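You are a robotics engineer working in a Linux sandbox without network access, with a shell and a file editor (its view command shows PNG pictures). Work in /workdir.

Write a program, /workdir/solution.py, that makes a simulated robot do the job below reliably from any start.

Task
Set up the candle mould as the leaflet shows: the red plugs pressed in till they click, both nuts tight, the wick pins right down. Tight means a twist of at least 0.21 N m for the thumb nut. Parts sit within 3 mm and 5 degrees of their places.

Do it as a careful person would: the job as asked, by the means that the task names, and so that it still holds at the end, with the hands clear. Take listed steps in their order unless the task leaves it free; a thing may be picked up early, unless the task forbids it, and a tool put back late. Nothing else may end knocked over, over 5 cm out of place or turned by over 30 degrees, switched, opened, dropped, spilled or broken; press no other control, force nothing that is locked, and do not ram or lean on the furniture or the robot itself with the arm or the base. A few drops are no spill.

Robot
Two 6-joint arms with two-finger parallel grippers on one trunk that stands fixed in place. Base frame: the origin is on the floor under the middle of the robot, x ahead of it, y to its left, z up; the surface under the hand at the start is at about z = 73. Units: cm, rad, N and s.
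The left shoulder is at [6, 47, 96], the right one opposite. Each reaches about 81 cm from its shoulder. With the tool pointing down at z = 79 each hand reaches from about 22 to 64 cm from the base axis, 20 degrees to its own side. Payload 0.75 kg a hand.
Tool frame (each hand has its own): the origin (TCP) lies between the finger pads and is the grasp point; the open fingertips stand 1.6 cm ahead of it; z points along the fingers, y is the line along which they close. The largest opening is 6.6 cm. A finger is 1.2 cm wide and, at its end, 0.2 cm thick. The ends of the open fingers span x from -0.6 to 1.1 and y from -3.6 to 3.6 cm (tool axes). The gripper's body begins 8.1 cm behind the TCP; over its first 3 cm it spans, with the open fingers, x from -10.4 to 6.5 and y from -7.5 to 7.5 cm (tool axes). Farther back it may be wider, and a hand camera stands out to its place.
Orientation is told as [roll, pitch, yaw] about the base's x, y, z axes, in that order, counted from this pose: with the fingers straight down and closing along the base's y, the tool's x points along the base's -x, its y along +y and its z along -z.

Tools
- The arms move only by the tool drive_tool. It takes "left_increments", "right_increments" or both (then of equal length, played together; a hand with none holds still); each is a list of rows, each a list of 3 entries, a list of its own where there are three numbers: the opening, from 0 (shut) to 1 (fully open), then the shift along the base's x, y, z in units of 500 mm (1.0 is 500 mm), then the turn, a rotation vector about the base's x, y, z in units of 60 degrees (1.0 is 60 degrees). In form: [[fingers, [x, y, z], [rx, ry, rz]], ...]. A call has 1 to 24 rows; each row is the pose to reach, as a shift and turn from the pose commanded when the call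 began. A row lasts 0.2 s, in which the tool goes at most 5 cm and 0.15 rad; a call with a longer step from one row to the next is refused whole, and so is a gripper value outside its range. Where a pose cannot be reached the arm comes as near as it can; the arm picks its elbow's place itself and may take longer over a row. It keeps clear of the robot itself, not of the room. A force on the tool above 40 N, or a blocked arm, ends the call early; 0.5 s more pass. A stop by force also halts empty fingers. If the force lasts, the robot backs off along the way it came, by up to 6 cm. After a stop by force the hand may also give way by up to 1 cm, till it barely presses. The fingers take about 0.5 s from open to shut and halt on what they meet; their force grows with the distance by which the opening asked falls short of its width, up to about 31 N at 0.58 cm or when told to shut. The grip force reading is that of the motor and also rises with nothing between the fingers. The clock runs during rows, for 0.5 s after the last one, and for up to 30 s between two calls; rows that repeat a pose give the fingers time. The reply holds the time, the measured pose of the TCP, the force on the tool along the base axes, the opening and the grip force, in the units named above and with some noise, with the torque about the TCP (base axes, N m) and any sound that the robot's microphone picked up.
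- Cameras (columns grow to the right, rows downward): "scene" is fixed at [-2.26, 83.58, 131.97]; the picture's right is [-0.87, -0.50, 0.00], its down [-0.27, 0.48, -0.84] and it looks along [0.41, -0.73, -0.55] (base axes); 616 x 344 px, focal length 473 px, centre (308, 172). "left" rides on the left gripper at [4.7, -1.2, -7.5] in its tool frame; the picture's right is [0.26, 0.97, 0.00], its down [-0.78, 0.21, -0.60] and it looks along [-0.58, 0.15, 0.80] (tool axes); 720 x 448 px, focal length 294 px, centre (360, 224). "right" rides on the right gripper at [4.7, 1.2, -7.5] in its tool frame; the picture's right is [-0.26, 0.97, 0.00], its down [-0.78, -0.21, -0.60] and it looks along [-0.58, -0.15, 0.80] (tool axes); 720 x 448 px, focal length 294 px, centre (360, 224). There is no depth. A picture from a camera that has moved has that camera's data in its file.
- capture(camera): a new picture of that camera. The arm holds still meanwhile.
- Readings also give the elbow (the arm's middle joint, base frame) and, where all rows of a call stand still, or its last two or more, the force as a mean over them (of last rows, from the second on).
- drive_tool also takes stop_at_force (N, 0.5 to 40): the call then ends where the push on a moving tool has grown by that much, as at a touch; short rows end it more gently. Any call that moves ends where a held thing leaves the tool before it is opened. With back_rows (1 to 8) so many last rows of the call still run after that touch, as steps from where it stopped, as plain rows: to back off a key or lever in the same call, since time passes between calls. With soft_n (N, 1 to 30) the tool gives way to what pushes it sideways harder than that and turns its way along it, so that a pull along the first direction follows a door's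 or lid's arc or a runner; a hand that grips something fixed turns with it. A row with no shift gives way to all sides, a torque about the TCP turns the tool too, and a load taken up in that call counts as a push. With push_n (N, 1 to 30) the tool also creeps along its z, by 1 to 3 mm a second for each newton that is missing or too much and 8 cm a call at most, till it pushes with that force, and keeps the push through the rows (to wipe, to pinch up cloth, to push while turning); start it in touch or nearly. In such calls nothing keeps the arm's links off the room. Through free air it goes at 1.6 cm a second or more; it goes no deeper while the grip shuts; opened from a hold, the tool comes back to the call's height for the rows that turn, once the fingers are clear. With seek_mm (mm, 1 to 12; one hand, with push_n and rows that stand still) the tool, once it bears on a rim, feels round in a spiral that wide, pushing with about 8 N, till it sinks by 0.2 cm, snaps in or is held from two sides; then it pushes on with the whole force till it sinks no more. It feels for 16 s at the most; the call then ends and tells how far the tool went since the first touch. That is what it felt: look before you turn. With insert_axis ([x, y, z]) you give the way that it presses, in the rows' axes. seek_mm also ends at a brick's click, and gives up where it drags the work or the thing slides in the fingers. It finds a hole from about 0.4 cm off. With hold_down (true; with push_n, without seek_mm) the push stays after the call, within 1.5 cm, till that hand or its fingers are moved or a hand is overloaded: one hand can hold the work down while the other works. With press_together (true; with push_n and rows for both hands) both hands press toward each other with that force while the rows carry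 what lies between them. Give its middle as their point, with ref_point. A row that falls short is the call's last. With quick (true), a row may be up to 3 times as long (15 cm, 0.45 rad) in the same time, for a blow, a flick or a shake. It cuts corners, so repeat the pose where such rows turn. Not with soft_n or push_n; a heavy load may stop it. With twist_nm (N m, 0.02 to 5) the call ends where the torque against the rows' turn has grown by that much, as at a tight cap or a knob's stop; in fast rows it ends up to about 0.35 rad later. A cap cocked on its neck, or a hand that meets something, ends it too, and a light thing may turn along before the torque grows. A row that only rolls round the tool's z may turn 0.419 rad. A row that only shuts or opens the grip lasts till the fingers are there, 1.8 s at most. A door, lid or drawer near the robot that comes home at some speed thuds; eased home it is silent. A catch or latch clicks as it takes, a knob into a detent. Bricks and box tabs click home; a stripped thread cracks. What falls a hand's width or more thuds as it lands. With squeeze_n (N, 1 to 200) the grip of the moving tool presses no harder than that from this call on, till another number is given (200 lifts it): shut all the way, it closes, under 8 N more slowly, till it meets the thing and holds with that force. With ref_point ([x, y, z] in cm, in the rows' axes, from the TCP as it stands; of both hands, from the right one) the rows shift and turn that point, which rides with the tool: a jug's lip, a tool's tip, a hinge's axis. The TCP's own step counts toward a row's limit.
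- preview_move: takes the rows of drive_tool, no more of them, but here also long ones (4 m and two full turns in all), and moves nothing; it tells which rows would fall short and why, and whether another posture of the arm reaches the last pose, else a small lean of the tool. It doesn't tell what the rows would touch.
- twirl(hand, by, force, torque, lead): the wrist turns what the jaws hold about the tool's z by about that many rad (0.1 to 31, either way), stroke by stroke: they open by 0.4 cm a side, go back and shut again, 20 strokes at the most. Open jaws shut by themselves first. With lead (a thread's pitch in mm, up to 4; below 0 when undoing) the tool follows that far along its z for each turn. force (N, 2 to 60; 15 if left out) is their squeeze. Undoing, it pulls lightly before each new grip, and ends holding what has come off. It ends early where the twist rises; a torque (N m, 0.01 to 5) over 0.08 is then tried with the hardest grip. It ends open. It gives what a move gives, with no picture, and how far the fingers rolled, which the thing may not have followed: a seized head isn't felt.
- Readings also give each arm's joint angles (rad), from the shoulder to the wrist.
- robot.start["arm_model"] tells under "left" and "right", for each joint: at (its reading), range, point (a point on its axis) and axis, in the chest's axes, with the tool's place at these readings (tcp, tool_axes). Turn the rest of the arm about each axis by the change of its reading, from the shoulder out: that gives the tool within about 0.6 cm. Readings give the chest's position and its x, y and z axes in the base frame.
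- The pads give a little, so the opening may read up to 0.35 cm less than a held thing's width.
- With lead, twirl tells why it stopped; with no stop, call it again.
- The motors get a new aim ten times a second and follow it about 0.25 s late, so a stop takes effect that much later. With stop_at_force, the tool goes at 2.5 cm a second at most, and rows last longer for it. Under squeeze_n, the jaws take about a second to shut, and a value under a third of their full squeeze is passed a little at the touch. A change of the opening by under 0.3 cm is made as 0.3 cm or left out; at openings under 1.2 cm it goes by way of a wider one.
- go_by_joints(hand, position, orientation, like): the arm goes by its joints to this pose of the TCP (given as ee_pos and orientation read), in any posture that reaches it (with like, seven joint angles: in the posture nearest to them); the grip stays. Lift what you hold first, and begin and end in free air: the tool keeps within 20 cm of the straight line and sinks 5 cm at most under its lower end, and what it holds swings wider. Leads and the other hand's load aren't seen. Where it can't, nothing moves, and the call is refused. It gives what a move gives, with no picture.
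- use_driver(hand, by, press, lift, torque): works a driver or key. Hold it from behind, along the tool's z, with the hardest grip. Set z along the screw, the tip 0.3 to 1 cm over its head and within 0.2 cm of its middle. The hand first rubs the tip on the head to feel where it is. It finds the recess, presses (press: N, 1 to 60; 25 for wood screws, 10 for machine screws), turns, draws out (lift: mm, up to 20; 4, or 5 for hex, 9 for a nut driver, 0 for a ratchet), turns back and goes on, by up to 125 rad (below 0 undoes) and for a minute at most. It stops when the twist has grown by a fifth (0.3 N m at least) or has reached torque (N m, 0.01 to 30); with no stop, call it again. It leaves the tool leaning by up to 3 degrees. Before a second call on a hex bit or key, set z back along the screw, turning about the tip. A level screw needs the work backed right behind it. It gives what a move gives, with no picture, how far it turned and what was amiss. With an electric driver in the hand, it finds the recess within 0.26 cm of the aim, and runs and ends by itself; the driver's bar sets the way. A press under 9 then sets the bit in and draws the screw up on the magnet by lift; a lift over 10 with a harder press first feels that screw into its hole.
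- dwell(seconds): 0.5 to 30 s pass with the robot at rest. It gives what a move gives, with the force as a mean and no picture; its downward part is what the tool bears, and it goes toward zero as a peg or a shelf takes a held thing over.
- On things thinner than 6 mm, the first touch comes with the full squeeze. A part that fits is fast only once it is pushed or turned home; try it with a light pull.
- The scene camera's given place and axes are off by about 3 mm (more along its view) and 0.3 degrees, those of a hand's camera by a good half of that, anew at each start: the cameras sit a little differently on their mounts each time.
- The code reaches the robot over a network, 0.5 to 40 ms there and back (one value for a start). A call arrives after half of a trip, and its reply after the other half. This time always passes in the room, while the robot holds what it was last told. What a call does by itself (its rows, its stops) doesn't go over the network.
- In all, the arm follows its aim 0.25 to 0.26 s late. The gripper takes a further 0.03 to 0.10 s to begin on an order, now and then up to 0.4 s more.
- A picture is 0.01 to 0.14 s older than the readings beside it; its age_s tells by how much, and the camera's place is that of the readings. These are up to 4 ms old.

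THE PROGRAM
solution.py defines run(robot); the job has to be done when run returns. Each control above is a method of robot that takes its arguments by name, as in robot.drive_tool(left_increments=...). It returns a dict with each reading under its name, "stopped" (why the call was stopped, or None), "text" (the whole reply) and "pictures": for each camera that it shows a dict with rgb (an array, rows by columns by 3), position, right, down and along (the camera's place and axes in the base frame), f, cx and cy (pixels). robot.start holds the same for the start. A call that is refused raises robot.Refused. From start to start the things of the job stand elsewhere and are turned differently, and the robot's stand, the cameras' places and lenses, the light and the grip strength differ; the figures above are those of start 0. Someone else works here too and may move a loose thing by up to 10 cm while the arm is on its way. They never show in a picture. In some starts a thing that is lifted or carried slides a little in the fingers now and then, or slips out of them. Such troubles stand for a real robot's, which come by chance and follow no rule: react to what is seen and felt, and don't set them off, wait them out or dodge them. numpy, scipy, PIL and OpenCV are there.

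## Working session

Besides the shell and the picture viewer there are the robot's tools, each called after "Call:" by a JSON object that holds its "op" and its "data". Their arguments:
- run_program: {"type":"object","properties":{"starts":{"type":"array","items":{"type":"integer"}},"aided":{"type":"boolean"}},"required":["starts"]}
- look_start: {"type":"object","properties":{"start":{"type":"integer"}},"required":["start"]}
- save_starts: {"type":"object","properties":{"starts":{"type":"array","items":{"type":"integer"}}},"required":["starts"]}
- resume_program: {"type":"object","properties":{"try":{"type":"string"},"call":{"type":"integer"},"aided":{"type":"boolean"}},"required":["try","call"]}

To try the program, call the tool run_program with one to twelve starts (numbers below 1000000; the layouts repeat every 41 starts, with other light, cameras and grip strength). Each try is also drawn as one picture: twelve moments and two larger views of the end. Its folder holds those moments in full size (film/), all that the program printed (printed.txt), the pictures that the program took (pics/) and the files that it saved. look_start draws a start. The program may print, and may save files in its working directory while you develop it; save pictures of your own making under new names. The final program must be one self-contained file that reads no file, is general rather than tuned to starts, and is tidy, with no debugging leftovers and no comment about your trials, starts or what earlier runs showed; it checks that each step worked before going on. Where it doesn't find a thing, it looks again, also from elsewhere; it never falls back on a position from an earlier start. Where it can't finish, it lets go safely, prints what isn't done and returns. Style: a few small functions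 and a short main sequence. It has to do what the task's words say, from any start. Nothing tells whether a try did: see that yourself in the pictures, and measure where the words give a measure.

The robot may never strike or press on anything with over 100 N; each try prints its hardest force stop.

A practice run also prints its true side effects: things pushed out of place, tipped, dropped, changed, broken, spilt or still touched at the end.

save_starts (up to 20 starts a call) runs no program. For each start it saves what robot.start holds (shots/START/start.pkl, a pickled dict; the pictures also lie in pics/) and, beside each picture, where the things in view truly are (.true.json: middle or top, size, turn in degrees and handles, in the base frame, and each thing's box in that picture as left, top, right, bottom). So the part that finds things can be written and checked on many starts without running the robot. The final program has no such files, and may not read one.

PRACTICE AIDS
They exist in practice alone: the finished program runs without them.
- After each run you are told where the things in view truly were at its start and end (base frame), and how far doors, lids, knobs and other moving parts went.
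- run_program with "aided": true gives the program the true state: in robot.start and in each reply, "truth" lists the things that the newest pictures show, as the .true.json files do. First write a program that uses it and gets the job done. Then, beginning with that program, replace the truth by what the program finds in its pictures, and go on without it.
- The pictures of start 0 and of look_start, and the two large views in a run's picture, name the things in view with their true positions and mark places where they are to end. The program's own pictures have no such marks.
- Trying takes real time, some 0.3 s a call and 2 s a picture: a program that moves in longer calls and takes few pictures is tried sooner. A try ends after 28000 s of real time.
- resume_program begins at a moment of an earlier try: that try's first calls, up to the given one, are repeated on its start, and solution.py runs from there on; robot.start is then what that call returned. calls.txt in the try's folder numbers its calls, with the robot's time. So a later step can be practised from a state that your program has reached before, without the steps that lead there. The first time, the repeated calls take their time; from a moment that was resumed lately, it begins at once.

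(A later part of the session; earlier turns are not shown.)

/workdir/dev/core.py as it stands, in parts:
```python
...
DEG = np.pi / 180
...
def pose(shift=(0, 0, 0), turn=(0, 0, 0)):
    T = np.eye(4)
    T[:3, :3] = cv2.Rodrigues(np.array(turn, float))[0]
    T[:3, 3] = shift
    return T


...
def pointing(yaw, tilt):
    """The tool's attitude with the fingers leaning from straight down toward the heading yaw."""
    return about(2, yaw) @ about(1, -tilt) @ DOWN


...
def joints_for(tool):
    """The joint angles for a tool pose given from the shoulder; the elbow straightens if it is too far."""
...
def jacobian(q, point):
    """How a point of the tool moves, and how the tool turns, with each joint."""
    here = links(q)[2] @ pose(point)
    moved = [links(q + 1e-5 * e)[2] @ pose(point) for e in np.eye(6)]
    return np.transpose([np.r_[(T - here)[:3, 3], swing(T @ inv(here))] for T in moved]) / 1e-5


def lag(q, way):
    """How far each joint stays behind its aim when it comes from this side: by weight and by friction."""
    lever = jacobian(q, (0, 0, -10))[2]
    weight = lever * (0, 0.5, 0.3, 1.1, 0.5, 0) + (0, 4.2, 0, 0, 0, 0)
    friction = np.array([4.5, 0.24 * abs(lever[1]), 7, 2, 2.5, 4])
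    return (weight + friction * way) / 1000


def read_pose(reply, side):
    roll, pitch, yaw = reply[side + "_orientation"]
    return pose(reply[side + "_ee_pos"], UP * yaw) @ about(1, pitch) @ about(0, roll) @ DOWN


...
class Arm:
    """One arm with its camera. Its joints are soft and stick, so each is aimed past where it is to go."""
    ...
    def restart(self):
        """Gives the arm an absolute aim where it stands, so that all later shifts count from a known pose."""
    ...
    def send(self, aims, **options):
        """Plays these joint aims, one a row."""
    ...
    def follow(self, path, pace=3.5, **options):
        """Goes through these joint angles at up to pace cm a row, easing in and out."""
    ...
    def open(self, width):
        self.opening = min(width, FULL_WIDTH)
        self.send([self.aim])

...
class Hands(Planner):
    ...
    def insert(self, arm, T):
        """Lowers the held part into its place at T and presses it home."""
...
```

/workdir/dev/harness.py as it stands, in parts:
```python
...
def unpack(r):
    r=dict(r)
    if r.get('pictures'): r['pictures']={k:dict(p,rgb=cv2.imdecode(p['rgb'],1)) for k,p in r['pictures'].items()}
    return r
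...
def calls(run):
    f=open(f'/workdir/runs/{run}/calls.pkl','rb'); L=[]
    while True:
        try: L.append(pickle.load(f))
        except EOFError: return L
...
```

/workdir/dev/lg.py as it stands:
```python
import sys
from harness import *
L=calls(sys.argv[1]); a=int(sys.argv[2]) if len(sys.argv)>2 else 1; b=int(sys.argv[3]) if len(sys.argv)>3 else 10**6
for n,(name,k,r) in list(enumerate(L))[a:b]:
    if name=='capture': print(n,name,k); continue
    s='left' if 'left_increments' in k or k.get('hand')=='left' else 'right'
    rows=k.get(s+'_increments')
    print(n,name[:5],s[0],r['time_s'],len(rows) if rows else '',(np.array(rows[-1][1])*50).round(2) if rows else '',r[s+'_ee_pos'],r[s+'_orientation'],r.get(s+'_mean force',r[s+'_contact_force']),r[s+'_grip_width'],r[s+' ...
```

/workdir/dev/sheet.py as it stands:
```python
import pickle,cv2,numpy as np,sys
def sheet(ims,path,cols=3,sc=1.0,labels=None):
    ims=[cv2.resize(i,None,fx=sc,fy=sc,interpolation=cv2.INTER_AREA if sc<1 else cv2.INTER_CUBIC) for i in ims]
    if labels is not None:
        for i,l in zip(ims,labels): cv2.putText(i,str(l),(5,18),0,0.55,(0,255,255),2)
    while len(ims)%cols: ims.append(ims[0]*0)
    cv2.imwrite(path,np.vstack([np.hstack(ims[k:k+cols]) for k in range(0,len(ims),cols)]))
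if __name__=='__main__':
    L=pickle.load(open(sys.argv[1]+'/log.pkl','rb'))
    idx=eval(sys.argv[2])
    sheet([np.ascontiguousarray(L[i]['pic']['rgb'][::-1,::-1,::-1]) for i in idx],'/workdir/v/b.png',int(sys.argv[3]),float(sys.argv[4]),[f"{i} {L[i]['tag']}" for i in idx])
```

View /workdir/start0/pics/000_scene.png

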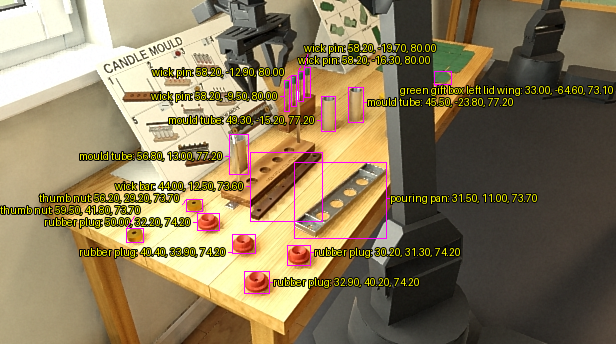

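```bash
cd /workdir/dev; python3 lg.py 016_start0 55 135 | cut -c1-200; ls ../runs/016_start0/pics | tail -42 | grep png
```

```text
55 drive l 112.7 19 [ 19.71  -8.45 -23.9 ] [48.49, 34.43, 80.13] [0.031, -0.459, -1.218] [0.1, 0.3, 1.1] 5.0 0.1 {} []
56 capture {'camera': 'left'}
57 drive l 114.8 7 [ 1.43 -2.54 -3.36] [49.5, 32.3, 76.38] [0.03, -0.463, -1.214] [-1.9, 1.2, 1.9] 5.0 0.0 {} []
58 drive l 116.1 4 [ 0.13  0.4  -0.71] [49.45, 32.25, 75.71] [0.03, -0.463, -1.214] [-1.8, -0.2, 0.7] 5.0 0.0 {} []
59 drive l 117.5 1 [0. 0. 0.] [49.62, 32.34, 75.71] [0.037, -0.461, -1.22] [-1.69, -0.45, 2.21] 2.77 26.9 {} []
60 drive l 118.8 4 [ 0.14 -0.12  2.2 ] [49.69, 32.3, 76.93] [0.035, -0.463, -1.22] [0.9, -0.5, -1.4] 2.75 26.3 {} []
61 drive l 124.0 22 [ -0.65 -30.35  11.44] [49.76, 2.12, 89.55] [0.052, -0.503, -0.844] [0.6, 0.5, 0.1] 2.74 25.4 {} []
62 drive l 125.6 5 [ -0.03  -0.13 -10.06] [49.59, 2.08, 79.35] [0.049, -0.504, -0.846] [0.5, 0.3, 0.3] 2.74 26.1 {} []
63 capture {'camera': 'left'}
64 drive l 127.0 4 [-0.14 -0.35  1.4 ] [49.4, 2.15, 78.98] [0.044, -0.522, -0.845] [2.8, -2.2, -1.5] 2.74 25.7 {} []
65 drive l 128.3 4 [ 0.42  0.37 -1.92] [49.29, 2.15, 78.2] [0.045, -0.529, -0.852] [-2.3, 2.1, 0.4] 2.74 25.5 {} []
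66 drive l 130.4 5 [-0.21 -0.21 -1.01] [49.29, 2.04, 77.82] [0.049, -0.527, -0.85] [-11.4, 11.5, 14.9] 3.59 31.3 {} []
67 drive l 131.5 3 [ 0.11 -0.1   3.21] [49.21, 2.07, 78.84] [0.045, -0.522, -0.848] [1.3, -1.5, -2.2] 3.59 31.0 {} []
68 capture {'camera': 'left'}
69 drive l 132.7 3 [-0.34 -0.03 -1.52] [49.31, 2.15, 78.81] [0.052, -0.501, -0.848] [-2.3, 1.9, 0.0] 3.59 31.0 {} []
70 drive l 134.1 4 [ 0.16  0.64 -1.17] [49.28, 2.15, 78.0] [0.054, -0.496, -0.848] [-0.8, 1.0, 1.6] 3.59 30.9 {} []
71 drive l 135.6 5 [-0.06 -0.36 -0.77] [49.3, 2.06, 77.83] [0.056, -0.503, -0.852] [-6.6, 6.2, 8.5] 3.59 31.3 {} []
72 drive l 136.8 3 [ 0.24 -0.23  3.42] [49.26, 2.04, 79.05] [0.054, -0.501, -0.848] [2.9, -2.8, -1.8] 3.59 31.2 {} []
73 capture {'camera': 'left'}
74 drive l 138.0 3 [-0.    0.17 -1.45] [49.28, 2.07, 79.03] [0.054, -0.492, -0.85] [-3.4, 3.4, 0.3] 3.59 31.4 {} []
75 drive l 139.3 4 [-0.05  0.44 -1.17] [49.37, 2.08, 78.17] [0.063, -0.492, -0.857] [0.4, -0.2, 1.1] 3.59 31.0 {} []
76 drive l 140.8 5 [-0.05 -0.35 -0.77] [49.33, 2.0, 77.86] [0.063, -0.496, -0.857] [-6.8, 5.6, 8.8] 3.59 31.4 {} []
77 drive l 142.2 4 [-0.04 -0.09  3.16] [49.19, 2.16, 78.79] [0.063, -0.487, -0.857] [1.4, -2.5, -0.8] 3.59 30.5 {} []
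78 capture {'camera': 'left'}
79 drive l 143.4 3 [-0.12 -0.39 -0.14] [49.18, 2.2, 78.84] [0.064, -0.483, -0.857] [-1.0, 0.7, -0.5] 3.59 31.2 {} []
80 drive l 144.7 4 [-0.02  0.83 -2.25] [49.09, 2.21, 78.03] [0.064, -0.482, -0.855] [-1.3, 0.8, 0.4] 3.59 31.6 {} []
81 drive l 146.0 4 [ 0.05 -0.09  0.16] [49.14, 2.09, 78.19] [0.063, -0.483, -0.859] [0.7, -0.1, 0.1] 3.59 30.3 {} []
82 drive l 147.6 5 [-0.05 -0.35 -0.77] [49.15, 2.15, 77.38] [0.066, -0.482, -0.861] [-0.9, 0.9, 1.0] 3.59 31.3 {} []
83 drive l 148.7 3 [0.42 0.01 0.15] [49.22, 2.06, 77.39] [0.066, -0.487, -0.862] [-5.4, 5.4, 2.9] 3.59 31.3 {} []
84 drive l 150.6 7 [-1.97  2.07 -5.5 ] [49.26, 2.09, 77.17] [0.061, -0.475, -0.855] [-5.7, 5.2, 29.6] 3.59 31.1 {} ['heard: snap']
85 drive l 151.7 3 [ 1.97 -2.07  5.5 ] [49.25, 2.11, 77.21] [0.061, -0.475, -0.857] [-7.9, 7.6, 9.3] 3.59 30.8 {} []
86 drive l 152.7 1 [0. 0. 0.] [49.57, 1.82, 77.44] [0.07, -0.499, -0.866] [-2.23, 1.39, 3.06] 5.0 0.0 {} []
87 drive l 155.0 9 [-1.69  1.31  5.81] [48.14, 3.37, 82.05] [0.07, -0.494, -0.864] [1.8, -2.7, -0.7] 5.0 0.0 {} []
88 capture {'camera': 'left'}
89 drive l 160.8 22 [-8.48 30.8   0.21] [39.69, 33.78, 84.5] [0.031, -0.192, -0.423] [-0.1, -0.9, 0.6] 5.0 0.1 {} []
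90 drive l 161.9 3 [-0.06 -0.06 -3.48] [39.61, 33.73, 80.97] [0.026, -0.19, -0.424] [0.5, 0.1, 0.7] 5.0 0.0 {} []
91 capture {'camera': 'left'}
92 drive l 164.0 7 [ 1.38 -0.64 -3.99] [40.53, 33.29, 76.62] [0.023, -0.187, -0.428] [-1.2, 0.6, 1.0] 5.0 0.0 {} []
93 drive l 165.5 5 [-0.53  0.37 -1.  ] [40.38, 33.37, 75.81] [0.021, -0.185, -0.428] [-0.1, -0.5, 0.5] 5.0 0.1 {} []
94 drive l 167.1 5 [ 0.11 -0.06  0.12] [40.54, 33.29, 75.91] [0.021, -0.196, -0.424] [0.8, -0.6, 0.6] 5.0 0.1 {} []
95 drive l 168.5 1 [0. 0. 0.] [40.55, 33.3, 75.89] [0.023, -0.197, -0.426] [0.23, -0.34, 1.72] 2.62 30.9 {} []
96 drive l 169.8 4 [ 0.2  -0.15  2.07] [40.49, 33.41, 77.3] [0.025, -0.194, -0.421] [2.0, -1.1, -2.0] 2.62 31.1 {} []
97 drive l 174.9 22 [  9.73 -22.07  16.65] [50.35, 11.51, 93.84] [0.042, -0.192, -0.7] [-3.9, 2.8, -0.5] 2.62 30.9 {} []
98 drive l 177.3 9 [ -0.37  -4.48 -15.24] [50.18, 7.08, 79.11] [0.04, -0.196, -0.768] [1.5, -1.2, 1.7] 3.27 31.6 {} []
99 capture {'camera': 'left'}
100 drive l 178.5 3 [ 0.12 -0.1  -0.03] [50.1, 7.15, 78.55] [0.04, -0.189, -0.768] [-1.9, 0.8, 0.7] 3.59 31.0 {} []
101 drive l 179.8 4 [ 0.09  0.33 -0.87] [50.12, 6.9, 78.06] [0.042, -0.197, -0.775] [-1.2, 0.4, -0.3] 3.59 30.7 {} []
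102 drive l 181.4 5 [-0.19 -0.22 -1.01] [50.14, 6.92, 77.85] [0.042, -0.199, -0.773] [-3.3, 3.6, 8.3] 3.59 31.3 {} []
103 drive l 182.5 3 [ 0.53 -0.5   3.82] [50.22, 6.8, 79.15] [0.04, -0.199, -0.773] [2.6, -1.1, -1.1] 3.59 30.6 {} []
104 capture {'camera': 'left'}
105 drive l 183.9 4 [-0.71  0.28 -0.55] [49.81, 7.18, 78.65] [0.042, -0.203, -0.773] [3.3, -2.5, -1.9] 3.59 31.3 {} []
106 drive l 185.2 4 [ 0.05  0.69 -2.34] [49.77, 7.21, 77.91] [0.041, -0.204, -0.772] [0.1, -0.5, 0.8] 3.59 31.0 {} []
107 drive l 186.8 5 [-0.19 -0.22 -1.01] [49.78, 7.09, 77.16] [0.042, -0.206, -0.776] [-1.0, 0.8, 5.7] 3.59 30.9 {} []
108 drive l 187.9 3 [ 0.11 -0.12  0.07] [49.78, 7.08, 77.16] [0.042, -0.206, -0.776] [-3.8, 2.7, 5.3] 3.59 30.8 {} []
109 drive l 189.8 7 [-1.8   1.61 -4.65] [49.75, 7.1, 76.98] [0.04, -0.206, -0.775] [-2.7, 2.1, 28.7] 3.59 31.0 {} ['heard: snap']
110 drive l 190.9 3 [ 1.8  -1.61  4.65] [49.73, 7.11, 77.02] [0.04, -0.204, -0.775] [-1.9, 2.0, 6.8] 3.59 31.1 {} []
111 drive l 191.9 1 [0. 0. 0.] [49.73, 7.12, 76.78] [0.04, -0.209, -0.777] [0.44, -0.68, 1.68] 5.0 0.0 {} []
112 drive l 193.6 6 [-0.69  0.64  6.15] [48.96, 7.76, 81.7] [0.04, -0.204, -0.777] [2.5, -3.7, -1.8] 5.0 0.1 {} []
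113 capture {'camera': 'left'}
114 drive l 199.2 22 [-18.67  23.35   2.96] [30.55, 30.76, 87.0] [0.031, -0.014, -0.63] [0.4, 0.6, 0.7] 5.0 0.1 {} []
115 drive l 200.6 4 [-0.14 -0.09 -5.99] [30.54, 30.63, 80.94] [0.026, -0.017, -0.637] [1.0, -0.7, 0.7] 5.0 0.1 {} []
116 capture {'camera': 'left'}
117 drive l 202.6 7 [-0.08 -0.03 -4.37] [30.51, 30.6, 76.45] [0.023, -0.021, -0.642] [0.2, -0.8, 1.3] 5.0 0.0 {} []
118 drive l 204.1 5 [ 0.04  0.09 -0.71] [30.33, 30.64, 75.7] [0.019, -0.009, -0.642] [-0.7, 0.1, -0.1] 5.0 0.0 {} []
119 drive l 205.8 6 [ 0.17 -0.01  0.06] [30.6, 30.69, 75.82] [0.016, -0.026, -0.639] [0.8, -1.0, 1.6] 5.0 0.0 {} []
120 drive l 207.3 1 [0. 0. 0.] [30.55, 30.82, 75.71] [0.018, -0.019, -0.635] [0.14, -0.1, 1.35] 2.72 26.3 {} []
121 drive l 208.6 4 [0.18 0.14 1.84] [30.54, 30.95, 77.11] [0.021, -0.018, -0.639] [0.5, -0.3, -1.6] 2.72 26.0 {} []
122 drive l 213.8 22 [ 17.03 -15.93  13.41] [47.84, 15.57, 90.0] [0.033, -0.021, -0.511] [-2.9, 2.3, -0.9] 2.72 25.9 {} []
123 drive l 216.8 9 [  2.58  -3.14 -11.71] [50.4, 12.37, 78.59] [0.032, -0.021, -0.476] [-0.2, 0.5, -0.2] 3.55 31.4 {} []
124 capture {'camera': 'left'}
125 drive l 218.0 3 [ 0.44 -0.29  0.23] [50.72, 12.27, 78.66] [0.035, -0.033, -0.476] [-2.8, 1.9, 0.8] 3.57 30.7 {} []
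126 drive l 219.3 4 [-0.16  0.46 -1.11] [50.48, 12.06, 77.87] [0.033, -0.035, -0.483] [-0.6, 0.2, 0.7] 3.57 30.8 {} []
127 drive l 220.9 5 [-0.17 -0.22 -1.01] [50.47, 12.11, 77.63] [0.038, -0.031, -0.482] [-4.9, 3.2, 11.2] 3.57 31.4 {} []
128 drive l 222.0 3 [ 0.56 -0.46  3.67] [50.49, 12.04, 78.48] [0.037, -0.03, -0.48] [0.9, -0.8, -1.7] 3.57 30.7 {} []
129 capture {'camera': 'left'}
130 drive l 223.2 3 [-0.21  0.21 -0.42] [50.47, 12.05, 78.5] [0.037, -0.033, -0.48] [3.8, -2.8, -2.1] 3.57 31.2 {} []
131 drive l 224.5 4 [-0.18  0.47 -2.25] [50.37, 12.01, 77.95] [0.037, -0.038, -0.483] [0.6, -0.3, 0.8] 3.57 30.9 {} []
132 drive l 226.1 5 [-0.17 -0.22 -1.01] [50.38, 11.89, 76.99] [0.035, -0.037, -0.485] [-1.0, 0.9, 3.3] 3.57 31.2 {} []
133 drive l 227.2 3 [ 0.12 -0.11  0.05] [50.41, 11.86, 76.98] [0.035, -0.04, -0.485] [-0.7, 0.8, 5.1] 3.57 30.5 {} []
134 drive l 229.1 7 [-1.59  1.21 -4.09] [50.44, 11.88, 76.83] [0.035, -0.033, -0.485] [-2.6, 1.5, 29.5] 3.57 30.9 {} ['heard: snap']
096_left.png
107_left.png
111_left.png
120_left.png
126_left.png
136_left.png
140_left.png
149_left.png
154_left.png
164_left.png
169_left.png
179_left.png
184_left.png
190_left.png
196_left.png
201_left.png
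209_left.png
214_left.png
219_left.png
225_left.png
230_left.png
```

```bash
cd /workdir/dev; cat > ih.py <<'E'
import sys
from harness import *
from sheet import sheet
run=sys.argv[1]; L=calls(run); idx=eval(sys.argv[2]); crop=eval(sys.argv[3]) if len(sys.argv)>3 else (60,300,240,520); sc=float(sys.argv[4]) if len(sys.argv)>4 else 1.6
cols=int(sys.argv[5]) if len(sys.argv)>5 else 4
ims=[];lab=[]
for n in idx:
    if n>=len(L) or L[n][0]!='capture': continue
    r=unpack(L[n][2]); p=list(r['pictures'].values())[0]
    ims.append(np.ascontiguousarray(p['rgb'][crop[0]:crop[1],crop[2]:crop[3],::-1])); lab.append(n)
print(lab)
sheet(ims,'../v/b.png',cols,sc,lab)
E
python3 ih.py 016_start0 "[56,63,68,73,91,99,104,116,124,129]+list(range(138,160))" "(40,260,250,500)" 1.6
```

```text
[56, 63, 68, 73, 91, 99, 104, 116, 124, 129, 138, 142, 150, 155]
```

View /workdir/v/b.png

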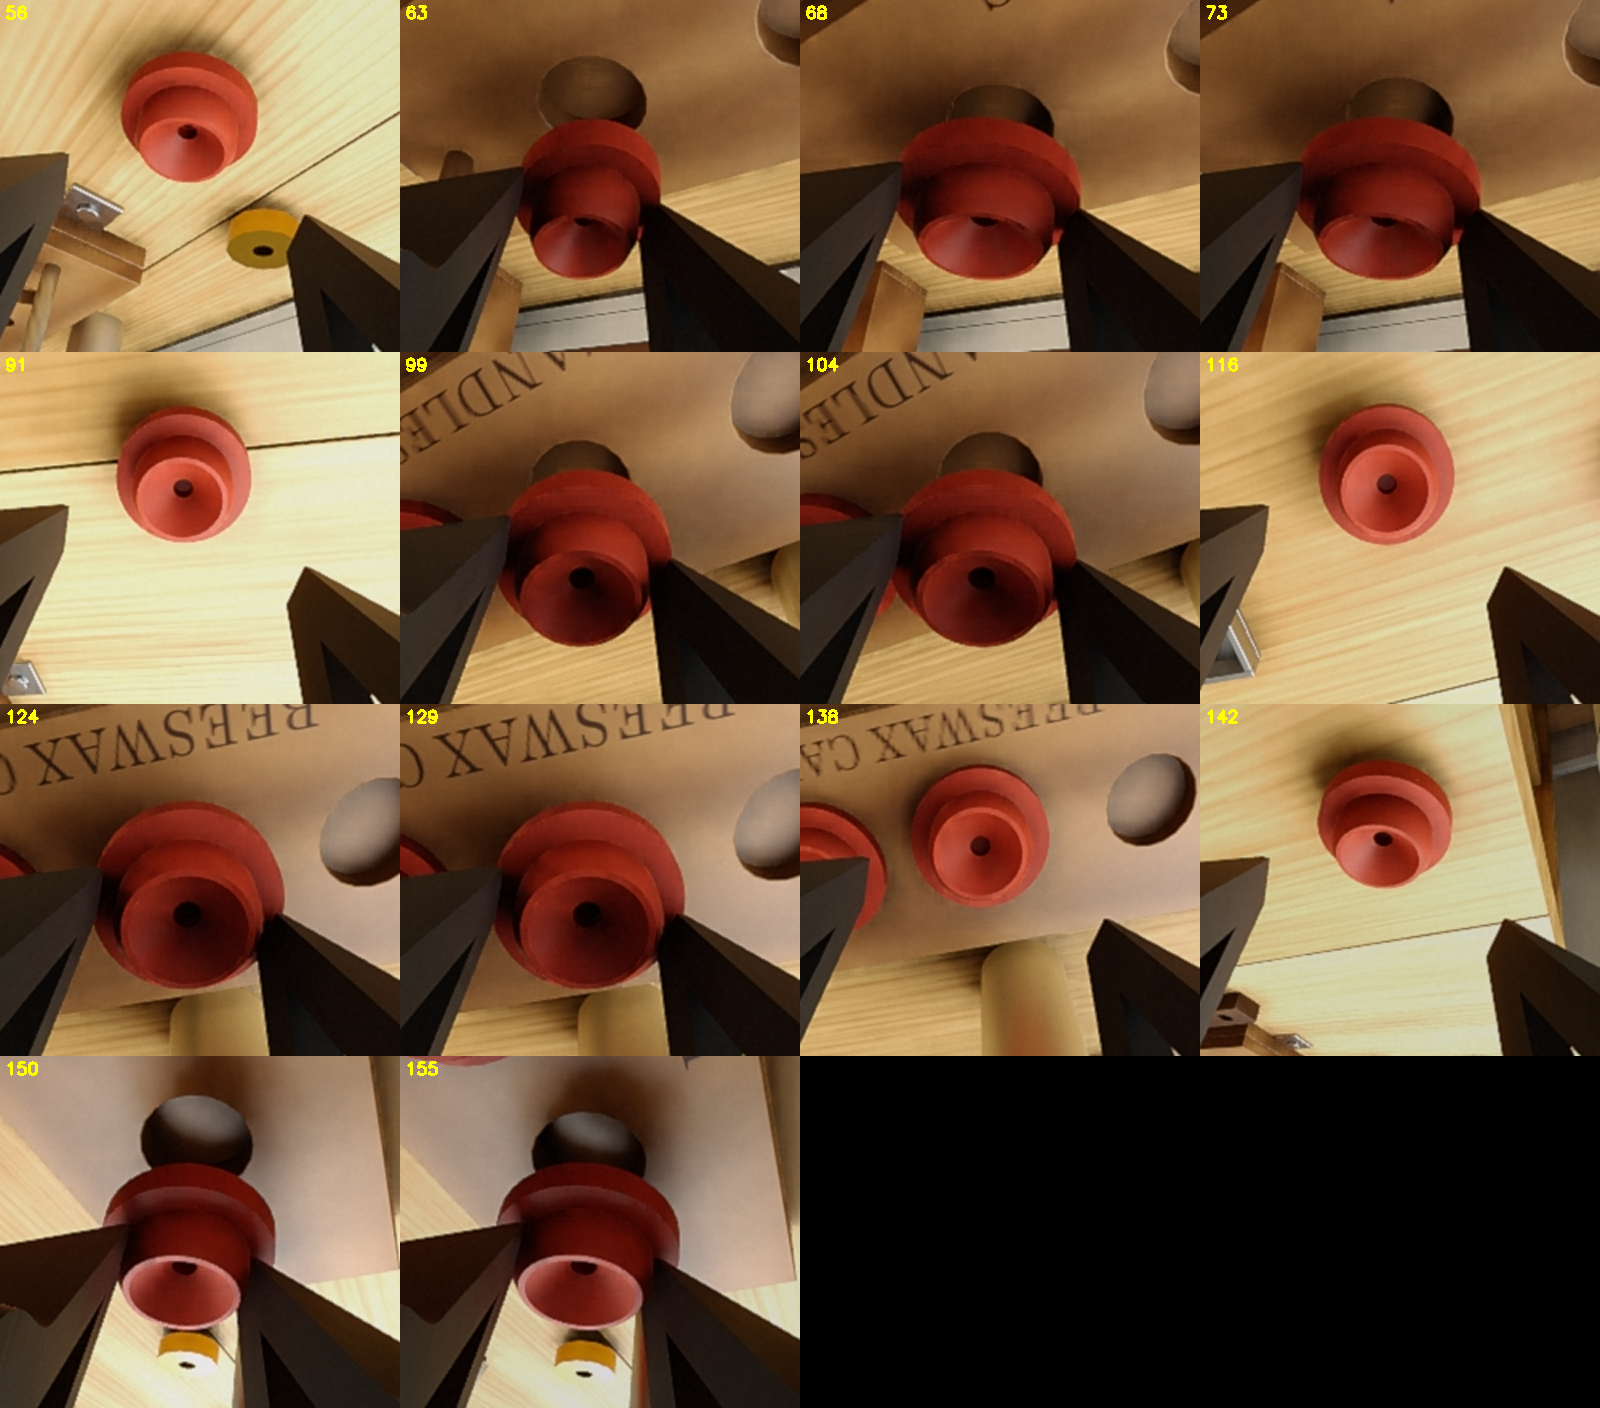

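```bash
cd /workdir/dev; for s in 9 19; do sed -n '/checkpoint explored/,$p' ../runs/016_start$s/printed.txt | cut -c1-330; done; python3 lg.py 016_start9 62 | cut -c1-260
```

```text
== checkpoint explored call 56 t 92.4 {'cpu': (0, 5), 'go_by_joints': (2, 2), 'drive_tool': (29, 93), 'capture': (25, 38)}
  pick nut [ 6.  27.4  0.1] left tilt 0 0 hd -11 moved [ 0.04  0.   -0.05] 0.77 64 to [ 0.  11.8 13.7] hd -31 cost 0.0 t 115.3
       [[1.7, 0.2, -0.1]]
       [[-0.5, 0.1, 0.1]]
    width 2.7 30.8 off [-0.01  0.05  0.02]
    in hand [ 0.9 -0.4 -1.2] [0.3 0.2 0. ] 0.51 46 base 0.89 105 [-0.2  0.1 -0. ]
       [[-0.3, -2.1, -0.0]]
       [[-0.5, 0.9, -0.4]]
       [[-0.1, 0.7, -0.4]]
       [[-0.7, 0.9, -0.7]]
       [[-1.2, 1.3, -0.7]]
       [[-0.6, -0.4, -0.6]]
== checkpoint nut call 72 t 134.4 {'cpu': (0, 50), 'go_by_joints': (2, 2), 'drive_tool': (43, 148), 'capture': (27, 42)}
   truth [([45.0, 21.8, 89.2], -53.0, 1)] [0.05, 0.01, -0.04] []
      probe [ 0.1  -0.07 14.7 ] [ 0.1 -0.4 -0.1] [-0.1, -0.2, 0.4] 2.7 
   truth [([45.2, 21.8, 88.5], -53.0, 1)] [-0.01, -0.02, -0.03] []
      4N [ 0.1  -0.01 14.39] [ 0.2 -0.3 -0. ] [0.5, -0.4, 4.8] 2.7 
   truth [([45.2, 21.8, 88.2], -53.0, 0)] [0.02, -0.03, -0.04] []
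      0.7 [ 0.65  0.15 14.44] [ 0.2 -1.2 40.3] [3.6, -0.5, -1.4] 2.82 
   truth [([45.2, 21.8, 88.2], -39.0, 0)] [-0.01, -0.07, -0.03] []
      -0.7 [ 0.27 -0.66 14.44] [  0.2  -1.3 -40.1] [6.0, -6.3, -1.6] 2.82 
   truth [([45.2, 21.8, 88.2], -118.0, 0)] [-0.04, 0.02, -0.01] []
      -1.4 [-0.32 -0.86 14.42] [ -0.2  -0.4 -80.7] [-0.3, -3.8, 4.6] 2.67 
   truth [([45.2, 21.8, 88.2], -151.0, 0)] [0.08, 0.03, 0.06] []
      3.14 [-0.37 -0.91 14.31] [  -1.8    1.7 -139.1] [-1.45, 5.29, -2.27] 4.32 
   truth [([45.2, 21.8, 88.1], 34.0, 0)] [0.02, 0.08, 0.09] ['fingers rolled: 3.142', 'strokes: 2']
      6.28 [ 0.47  0.11 13.14] [  -0.3    0.3 -137.6] [-1.35, 0.39, -1.02] 6.33 
   truth [([45.2, 21.8, 88.0], 35.0, 0)] [0.0, -0.03, 0.03] ['fingers rolled: 6.283', 'strokes: 3']
      12.5 [ 0.4   0.04 11.78] [  -0.7   -0.1 -131.1] [-2.2, 1.02, -0.96] 3.9 
   truth [([45.2, 21.8, 87.7], 40.0, 0)] [-0.05, -0.01, 0.06] ['fingers rolled: 12.497', 'strokes: 5']
      31 [-0.08  0.1  10.26] [ -1.4  -0.5 -36.4] [-1.02, 0.76, 1.68] 1.62 
   truth [([45.2, 21.8, 87.6], 74.0, 0)] [0.0, 0.02, 0.03] ['fingers rolled: 4.939', 'strokes: 3', 'stopped: the grip shut on nothing']
== checkpoint explored call 54 t 87.4 {'cpu': (0, 4), 'go_by_joints': (2, 2), 'drive_tool': (28, 90), 'capture': (24, 37)}
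  pick nut [ 2.8 23.1  0. ] left tilt 0 0 hd -18 moved [ 0.02  0.06 -0.04] 0.74 64 to [ 0.  11.8 13.7] hd -33 cost 0.0 t 110.5
       [[-1.3, -0.1, -0.1]]
    width 2.81 28.1 off [-0.08  0.05 -0.04]
    in hand [-0.1  0.4 -0.5] [-0.3  0.7 -0. ] 0.61 46 base 0.93 95 [ 0. -0. -0.]
       [[0.6, 1.6, -0.4]]
       [[0.5, 1.0, 0.1]]
       [[-0.6, -0.6, 0.0]]
       [[-1.6, -0.5, -0.4]]
       [[-0.3, -2.0, -0.3]]
       [[-0.2, -0.3, -0.7]]
== checkpoint nut call 69 t 127.4 {'cpu': (0, 40), 'go_by_joints': (2, 2), 'drive_tool': (41, 136), 'capture': (26, 40)}
   truth [([45.1, 21.8, 89.2], 42.0, 1)] [0.04, 0.04, -0.01] []
      probe [ 0.08 -0.04 14.58] [-0. -0.  0.] [1.2, -0.4, -0.1] 2.7 
   truth [([45.2, 21.8, 88.4], 34.0, 1)] [0.05, 0.03, 0.0] []
      4N [ 0.1  -0.02 14.41] [-0.  -0.1  0. ] [2.0, -1.8, 7.3] 2.68 
   truth [([45.2, 21.8, 88.2], 34.0, 0)] [0.03, 0.05, 0.02] []
      0.7 [ 0.31  0.08 14.45] [-0.  -0.6 40.2] [2.4, 0.3, -1.6] 2.86 
   truth [([45.2, 21.8, 88.2], 59.0, 0)] [-0.04, -0.13, 0.01] []
      -0.7 [ 0.14 -0.38 14.42] [ -0.   -0.5 -40.2] [2.0, -2.6, 0.6] 2.86 
   truth [([45.2, 21.8, 88.2], -21.0, 0)] [-0.09, 0.04, 0.04] []
      -1.4 [-0.14 -0.42 14.39] [ -0.3  -0.1 -80.3] [-1.9, -0.6, 4.1] 2.86 
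   truth [([45.2, 21.8, 88.2], -61.0, 0)] [-0.07, -0.07, 0.09] []
      3.14 [ 0.54  0.12 14.43] [   1.1   -0.3 -140.5] [-1.56, 0.73, 0.19] 4.49 
   truth [([45.2, 21.8, 88.1], 133.0, 0)] [-0.01, 0.03, 0.02] ['fingers rolled: 3.142', 'strokes: 2']
      6.28 [ 0.53  0.23 14.08] [  -0.1   -0.2 -140. ] [-0.84, -0.18, -1.46] 4.47 
   truth [([45.2, 21.8, 88.0], 127.0, 0)] [-0.03, -0.01, 0.03] ['fingers rolled: 6.283', 'strokes: 3']
      12.5 [ 0.44  0.28 12.76] [  -1.1    0.3 -134. ] [-1.44, 0.58, -1.84] 4.3 
   truth [([45.2, 21.8, 87.7], 127.0, 0)] [-0.04, 0.01, 0.03] ['fingers rolled: 12.497', 'strokes: 5']
      31 [-0.07  0.27 10.15] [ -0.6   0.6 -52.2] [-0.94, 0.61, 2.52] 1.68 
   truth [([45.2, 21.8, 87.4], -2.0, 0)] [0.02, -0.07, -0.04] ['fingers rolled: 14.626', 'strokes: 6', 'stopped: the grip shut on nothing']
62 drive l 120.8 1 [0. 0. 0.] [51.49, 37.68, 74.8] [-0.077, 0.075, -0.072] [-1.53, 0.78, 0.28] 2.7 30.8 {} []
63 drive l 122.0 3 [ 0.27 -0.08  2.6 ] [51.34, 37.69, 76.17] [-0.077, 0.086, -0.073] [1.1, -0.5, -1.5] 2.7 31.0 {} []
64 drive l 125.0 12 [ -6.95 -15.14  13.61] [45.27, 22.11, 91.2] [-0.1, 0.072, -0.469] [0.3, 0.1, 0.8] 2.7 30.7 {} []
65 capture {'camera': 'left'}
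66 drive l 126.3 3 [0.16 0.23 0.98] [45.25, 22.13, 91.05] [-0.101, 0.072, -0.468] [3.3, -2.0, -1.2] 2.7 30.9 {} []
67 drive l 127.6 4 [-0.29 -0.31 -1.75] [45.26, 22.14, 90.47] [-0.103, 0.065, -0.464] [1.1, -0.1, 1.4] 2.7 31.3 {} []
68 drive l 129.0 4 [0.03 0.16 0.01] [45.25, 22.42, 90.41] [-0.105, 0.077, -0.459] [-0.4, 0.2, -0.3] 2.7 30.7 {} []
69 drive l 130.3 4 [ 0.02 -0.04  0.04] [45.29, 22.4, 90.41] [-0.104, 0.073, -0.461] [1.7, -0.4, 0.7] 2.7 30.6 {} []
70 drive l 131.7 4 [ 0.   -0.03  0.04] [45.23, 22.42, 90.36] [-0.106, 0.075, -0.464] [0.6, 0.2, -0.2] 2.7 31.3 {} []
71 drive l 133.0 4 [ 0.03 -0.04  0.06] [45.18, 22.46, 90.36] [-0.105, 0.075, -0.464] [-1.0, -0.4, -0.2] 2.7 30.7 {} []
72 drive l 134.4 4 [ 0.05 -0.06  0.06] [45.23, 22.3, 90.35] [-0.101, 0.068, -0.464] [1.0, -0.6, 0.4] 2.7 31.3 {} []
73 capture {'camera': 'left'}
74 drive l 136.0 5 [ 0.15  0.19 -1.01] [45.4, 22.28, 89.67] [-0.101, 0.063, -0.461] [-0.1, -0.2, 0.4] 2.7 31.1 {} []
75 capture {'camera': 'left'}
76 drive l 137.3 3 [-0.11  0.1  -0.51] [45.41, 22.34, 89.37] [-0.1, 0.064, -0.459] [0.5, -0.4, 4.8] 2.7 31.3 {} []
77 capture {'camera': 'left'}
78 drive l 139.8 9 [ 0.43 -0.03  0.93] [45.99, 22.71, 89.39] [-0.04, 0.1, 0.246] [3.6, -0.5, -1.4] 2.82 31.2 {} []
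79 capture {'camera': 'left'}
80 drive l 143.4 15 [-0.27 -0.3  -0.01] [45.41, 21.62, 89.41] [-0.113, -0.031, -1.152] [6.0, -6.3, -1.6] 2.82 30.9 {} []
81 capture {'camera': 'left'}
82 drive l 145.9 9 [-0.41  0.14 -0.21] [44.62, 21.44, 89.41] [-0.084, -0.094, -1.859] [-0.3, -3.8, 4.6] 2.67 31.1 {} []
83 capture {'camera': 'left'}
84 twirl l 163.6   [44.41, 21.6, 89.31] [0.0, -0.132, -2.885] [-1.45, 5.29, -2.27] 4.32 3.0 {'hand': 'left', 'by': 3.14, 'lead': 1.25, 'torque': 0.26} ['fingers rolled: 3.142', 'strokes: 2']
85 capture {'camera': 'left'}
86 twirl l 200.3   [45.25, 22.62, 88.11] [0.023, -0.12, -2.855] [-1.35, 0.39, -1.02] 6.33 0.0 {'hand': 'left', 'by': 6.28, 'lead': 1.25, 'torque': 0.26} ['fingers rolled: 6.283', 'strokes: 3']
87 capture {'camera': 'left'}
88 twirl l 250.1   [45.23, 22.52, 86.77] [0.011, -0.129, -2.738] [-2.2, 1.02, -0.96] 3.9 0.0 {'hand': 'left', 'by': 12.5, 'lead': 1.25, 'torque': 0.26} ['fingers rolled: 12.497', 'strokes: 5']
89 capture {'camera': 'left'}
90 twirl l 286.5   [45.17, 22.38, 85.29] [-0.141, -0.018, -1.079] [-1.02, 0.76, 1.68] 1.62 31.3 {'hand': 'left', 'by': 31, 'lead': 1.25, 'torque': 0.26} ['fingers rolled: 4.939', 'strokes: 3', 'stopped: the grip shut on nothing']
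91 capture {'camera': 'left'}
```

```bash
cd /workdir/dev; cat > jl.py <<'E'
"""joint aims and readings of a run (mrad)"""
import sys
from harness import *
from core import *
def trace(run):
    L=calls(run); s=L[0][2]; out=[]
    mount={h:pose(np.round(np.add(s["chest position"], s["arm_model"][h]["point"][1]), 1)) for h in('left','right')}
    cmd={}
    for n,(name,k,r) in enumerate(L):
        if name=='go_by_joints':
            h=k['hand']; cmd[h]=inv(mount[h])@read_pose({h+'_ee_pos':k['position'],h+'_orientation':k['orientation']},h)
        if name=='drive_tool':
            h='left' if 'left_increments' in k else 'right'; rows=[]
            for o,sh,tu in k[h+'_increments']:
                T=pose(turn=np.array(tu)*60*DEG)@cmd[h]; T[:3,3]=cmd[h][:3,3]+np.array(sh)*50; rows.append(joints_for(T))
            cmd[h]=T; out.append((n,h,np.array(rows),joints_for(inv(mount[h])@read_pose(r,h)),r))
    return out
if __name__=='__main__':
    a,b=int(sys.argv[2]),int(sys.argv[3]); t=[x for x in trace(sys.argv[1]) if a<=x[0]<=b]; q0=t[-1][3]
    for n,h,rows,q,r in t:
        print(n,'q',((q-q0)*1e3).round(1),'aim-q',((rows[-1]-q)*1e3).round(1),'j1 rows',((rows[-6:,0]-q0[0])*1e3).round(1), 'j3',((rows[-6:,2]-q0[2])*1e3).round(1))
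E
python3 jl.py 016_start9 64 72; python3 jl.py 016_start19 61 69
```

```text
64 q [ -3.5  -1.8 -26.6   1.8  32.4  -2.3] aim-q [ 1.4 -9.1 -1.8  0.3  0.1 -1.4] j1 rows [192.2 119.2  46.2  -3.2  -2.1  -2.1] j3 [-61.2 -60.9 -60.6 -51.  -28.4 -28.4]
66 q [ -2.9  -1.3 -22.2   0.6  27.5  -1.9] aim-q [  9.9 -36.3   3.6  -6.2  -3.8   6.5] j1 rows [5.6 7.  7. ] j3 [-22.7 -18.7 -18.7]
67 q [-1.8  0.1 -4.4 -2.   1.  -1.5] aim-q [-0.2 -7.6 -2.4 -3.6  3.2  6. ] j1 rows [ 3.9 -0.3 -2.  -2. ] j3 [-18.4 -10.2  -6.8  -6.8]
68 q [ 4.4  3.6 -7.3 -4.3 12.5 -0.8] aim-q [ -3.  -10.7  -0.3  -1.6  -3.9   7. ] j1 rows [14.   3.9  1.5  1.5] j3 [-28.6 -12.5  -7.6  -7.6]
69 q [ 3.9  2.5 -5.9 -3.1  8.3  0.8] aim-q [ -3.4 -11.1  -0.8  -2.   -2.8   6.1] j1 rows [13.   3.   0.5  0.5] j3 [-27.7 -11.6  -6.6  -6.6]
70 q [ 4.4  2.5 -3.9 -5.   8.7  4.8] aim-q [ -4.6 -12.1  -2.5   0.2  -4.1   2. ] j1 rows [12.3  2.3 -0.2 -0.2] j3 [-27.4 -11.3  -6.4  -6.4]
71 q [ 4.2  0.5 -0.5 -4.   7.3  4.5] aim-q [ -5.4 -11.   -6.7   0.5  -3.8   0.2] j1 rows [11.4  1.3 -1.2 -1.2] j3 [-28.2 -12.1  -7.2  -7.2]
72 q [0. 0. 0. 0. 0. 0.] aim-q [ -2.  -10.5  -9.6  -2.7   3.    2.7] j1 rows [10.5  0.4 -2.  -2. ] j3 [-30.6 -14.5  -9.6  -9.6]
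61 q [  5.1  -5.  -26.4  -6.9  39.9   9. ] aim-q [-0.9 -6.5 -4.2 -2.1  0.9 -1.8] j1 rows [177.5 112.3  47.    3.    4.3   4.3] j3 [ 12.  -21.1 -54.1 -54.1 -30.5 -30.5]
63 q [  4.4  -8.8 -11.5  -2.5  23.1   4.2] aim-q [ -6.8 -31.7  -3.1   1.4  -3.4  -7.2] j1 rows [-1.  -2.4 -2.4] j3 [-21.2 -14.6 -14.6]
64 q [ 4.7 -2.3  2.  -1.1 -0.6 -1.9] aim-q [ 2.  -7.9 -4.8  0.1  0.9 -1.1] j1 rows [0.9 5.  6.7 6.7] j3 [-14.3  -6.2  -2.8  -2.8]
65 q [ 3.6 -2.6 -1.  -1.1  2.7 -3. ] aim-q [ 1.2 -7.4 -4.5 -1.8  0.3  2.2] j1 rows [-7.8  2.2  4.7  4.7] j3 [-26.4 -10.3  -5.5  -5.5]
66 q [ 0.9 -3.   0.  -4.3  1.9  2.4] aim-q [ 3.2 -6.7 -5.7  0.2  1.1 -1.2] j1 rows [-8.5  1.6  4.   4. ] j3 [-26.6 -10.5  -5.7  -5.7]
67 q [-1.  -0.6 -1.1 -2.3  6.7  0. ] aim-q [ 5.7 -8.7 -5.2 -1.3 -3.3  0.4] j1 rows [-7.8  2.3  4.7  4.7] j3 [-27.3 -11.2  -6.3  -6.3]
68 q [ 0.6 -0.5 -1.9 -8.4 -0.9  5.4] aim-q [ 5.7 -9.5 -4.5  4.2  2.3 -4.5] j1 rows [-6.2  3.9  6.3  6.3] j3 [-27.4 -11.3  -6.4  -6.4]
69 q [0. 0. 0. 0. 0. 0.] aim-q [  7.2 -10.8  -6.1  -1.7   3.3  -1.3] j1 rows [-5.4  4.7  7.2  7.2] j3 [-27.1 -11.   -6.1  -6.1]
```

```bash
cd /workdir; cp solution.py dev/sol_pipeline.py; cat > solution.py <<'E'
import os
for v in ('OMP_NUM_THREADS','OPENBLAS_NUM_THREADS'): os.environ[v]='1'
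import sys; sys.path.insert(0,'/workdir/dev')
from core import *
import pickle
def run(robot):
    seed=int(abs(robot.start['left_ee_pos'][1])*100); rng=np.random.default_rng(seed)
    a=Arm(robot,'left'); a.restart(); a.follow([a.rest]); out=[]
    x,y,tilt=[(42,22,0),(45,8,25),(36,15,10),(48,20,15)][seed%4]
    T=inv(a.mount)@pose((x,y,95))@pointing(-.6,tilt*DEG); q0=joints_for(T); a.follow([q0])
    way=np.array([1,1,1,1,-1,1])*np.r_[rng.choice([-1,1]),1,1,rng.choice([-1,1]),1,rng.choice([-1,1])]
    P={'a':(.010,[1,1,.5,0,0]),'b':(.010,[1,1,1,.75,.5,.25,0,0]),'c':(.020,[1,1,.5,0,0]),'d':(.020,[1,1,.75,.5,.25,0,0]),'e':(.020,[1,1,.6,.3,.1,0,0]),
       'f':(.015,[1,1,.85,.7,.55,.4,.25,.12,0,0]),'g':(.010,[1,1,0,0]),'h':(.020,[1,1,0,0])}
    for rep in range(7):
        for name,(d,prof) in P.items():
            g=q0+rng.uniform(-.002,.002,6)
            aims=[g-way*d*s+lag(g,-way if s==1 else way) for s in prof]
            a.send(aims); out.append((name,(a.q-g)*1e3,g,way))
    pickle.dump(out,open('out.pkl','wb'))
    np.set_printoptions(precision=1,suppress=True,linewidth=200); print(seed%4,way)
    J=jacobian(q0,(0,0,1.5))[:3]
    for name in P:
        e=np.array([o[1] for o in out if o[0]==name]); print(name,e.mean(0),e.std(0),((e@J.T).std(0)/100).round(2).tolist())
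E
```

```text
(no output)
```

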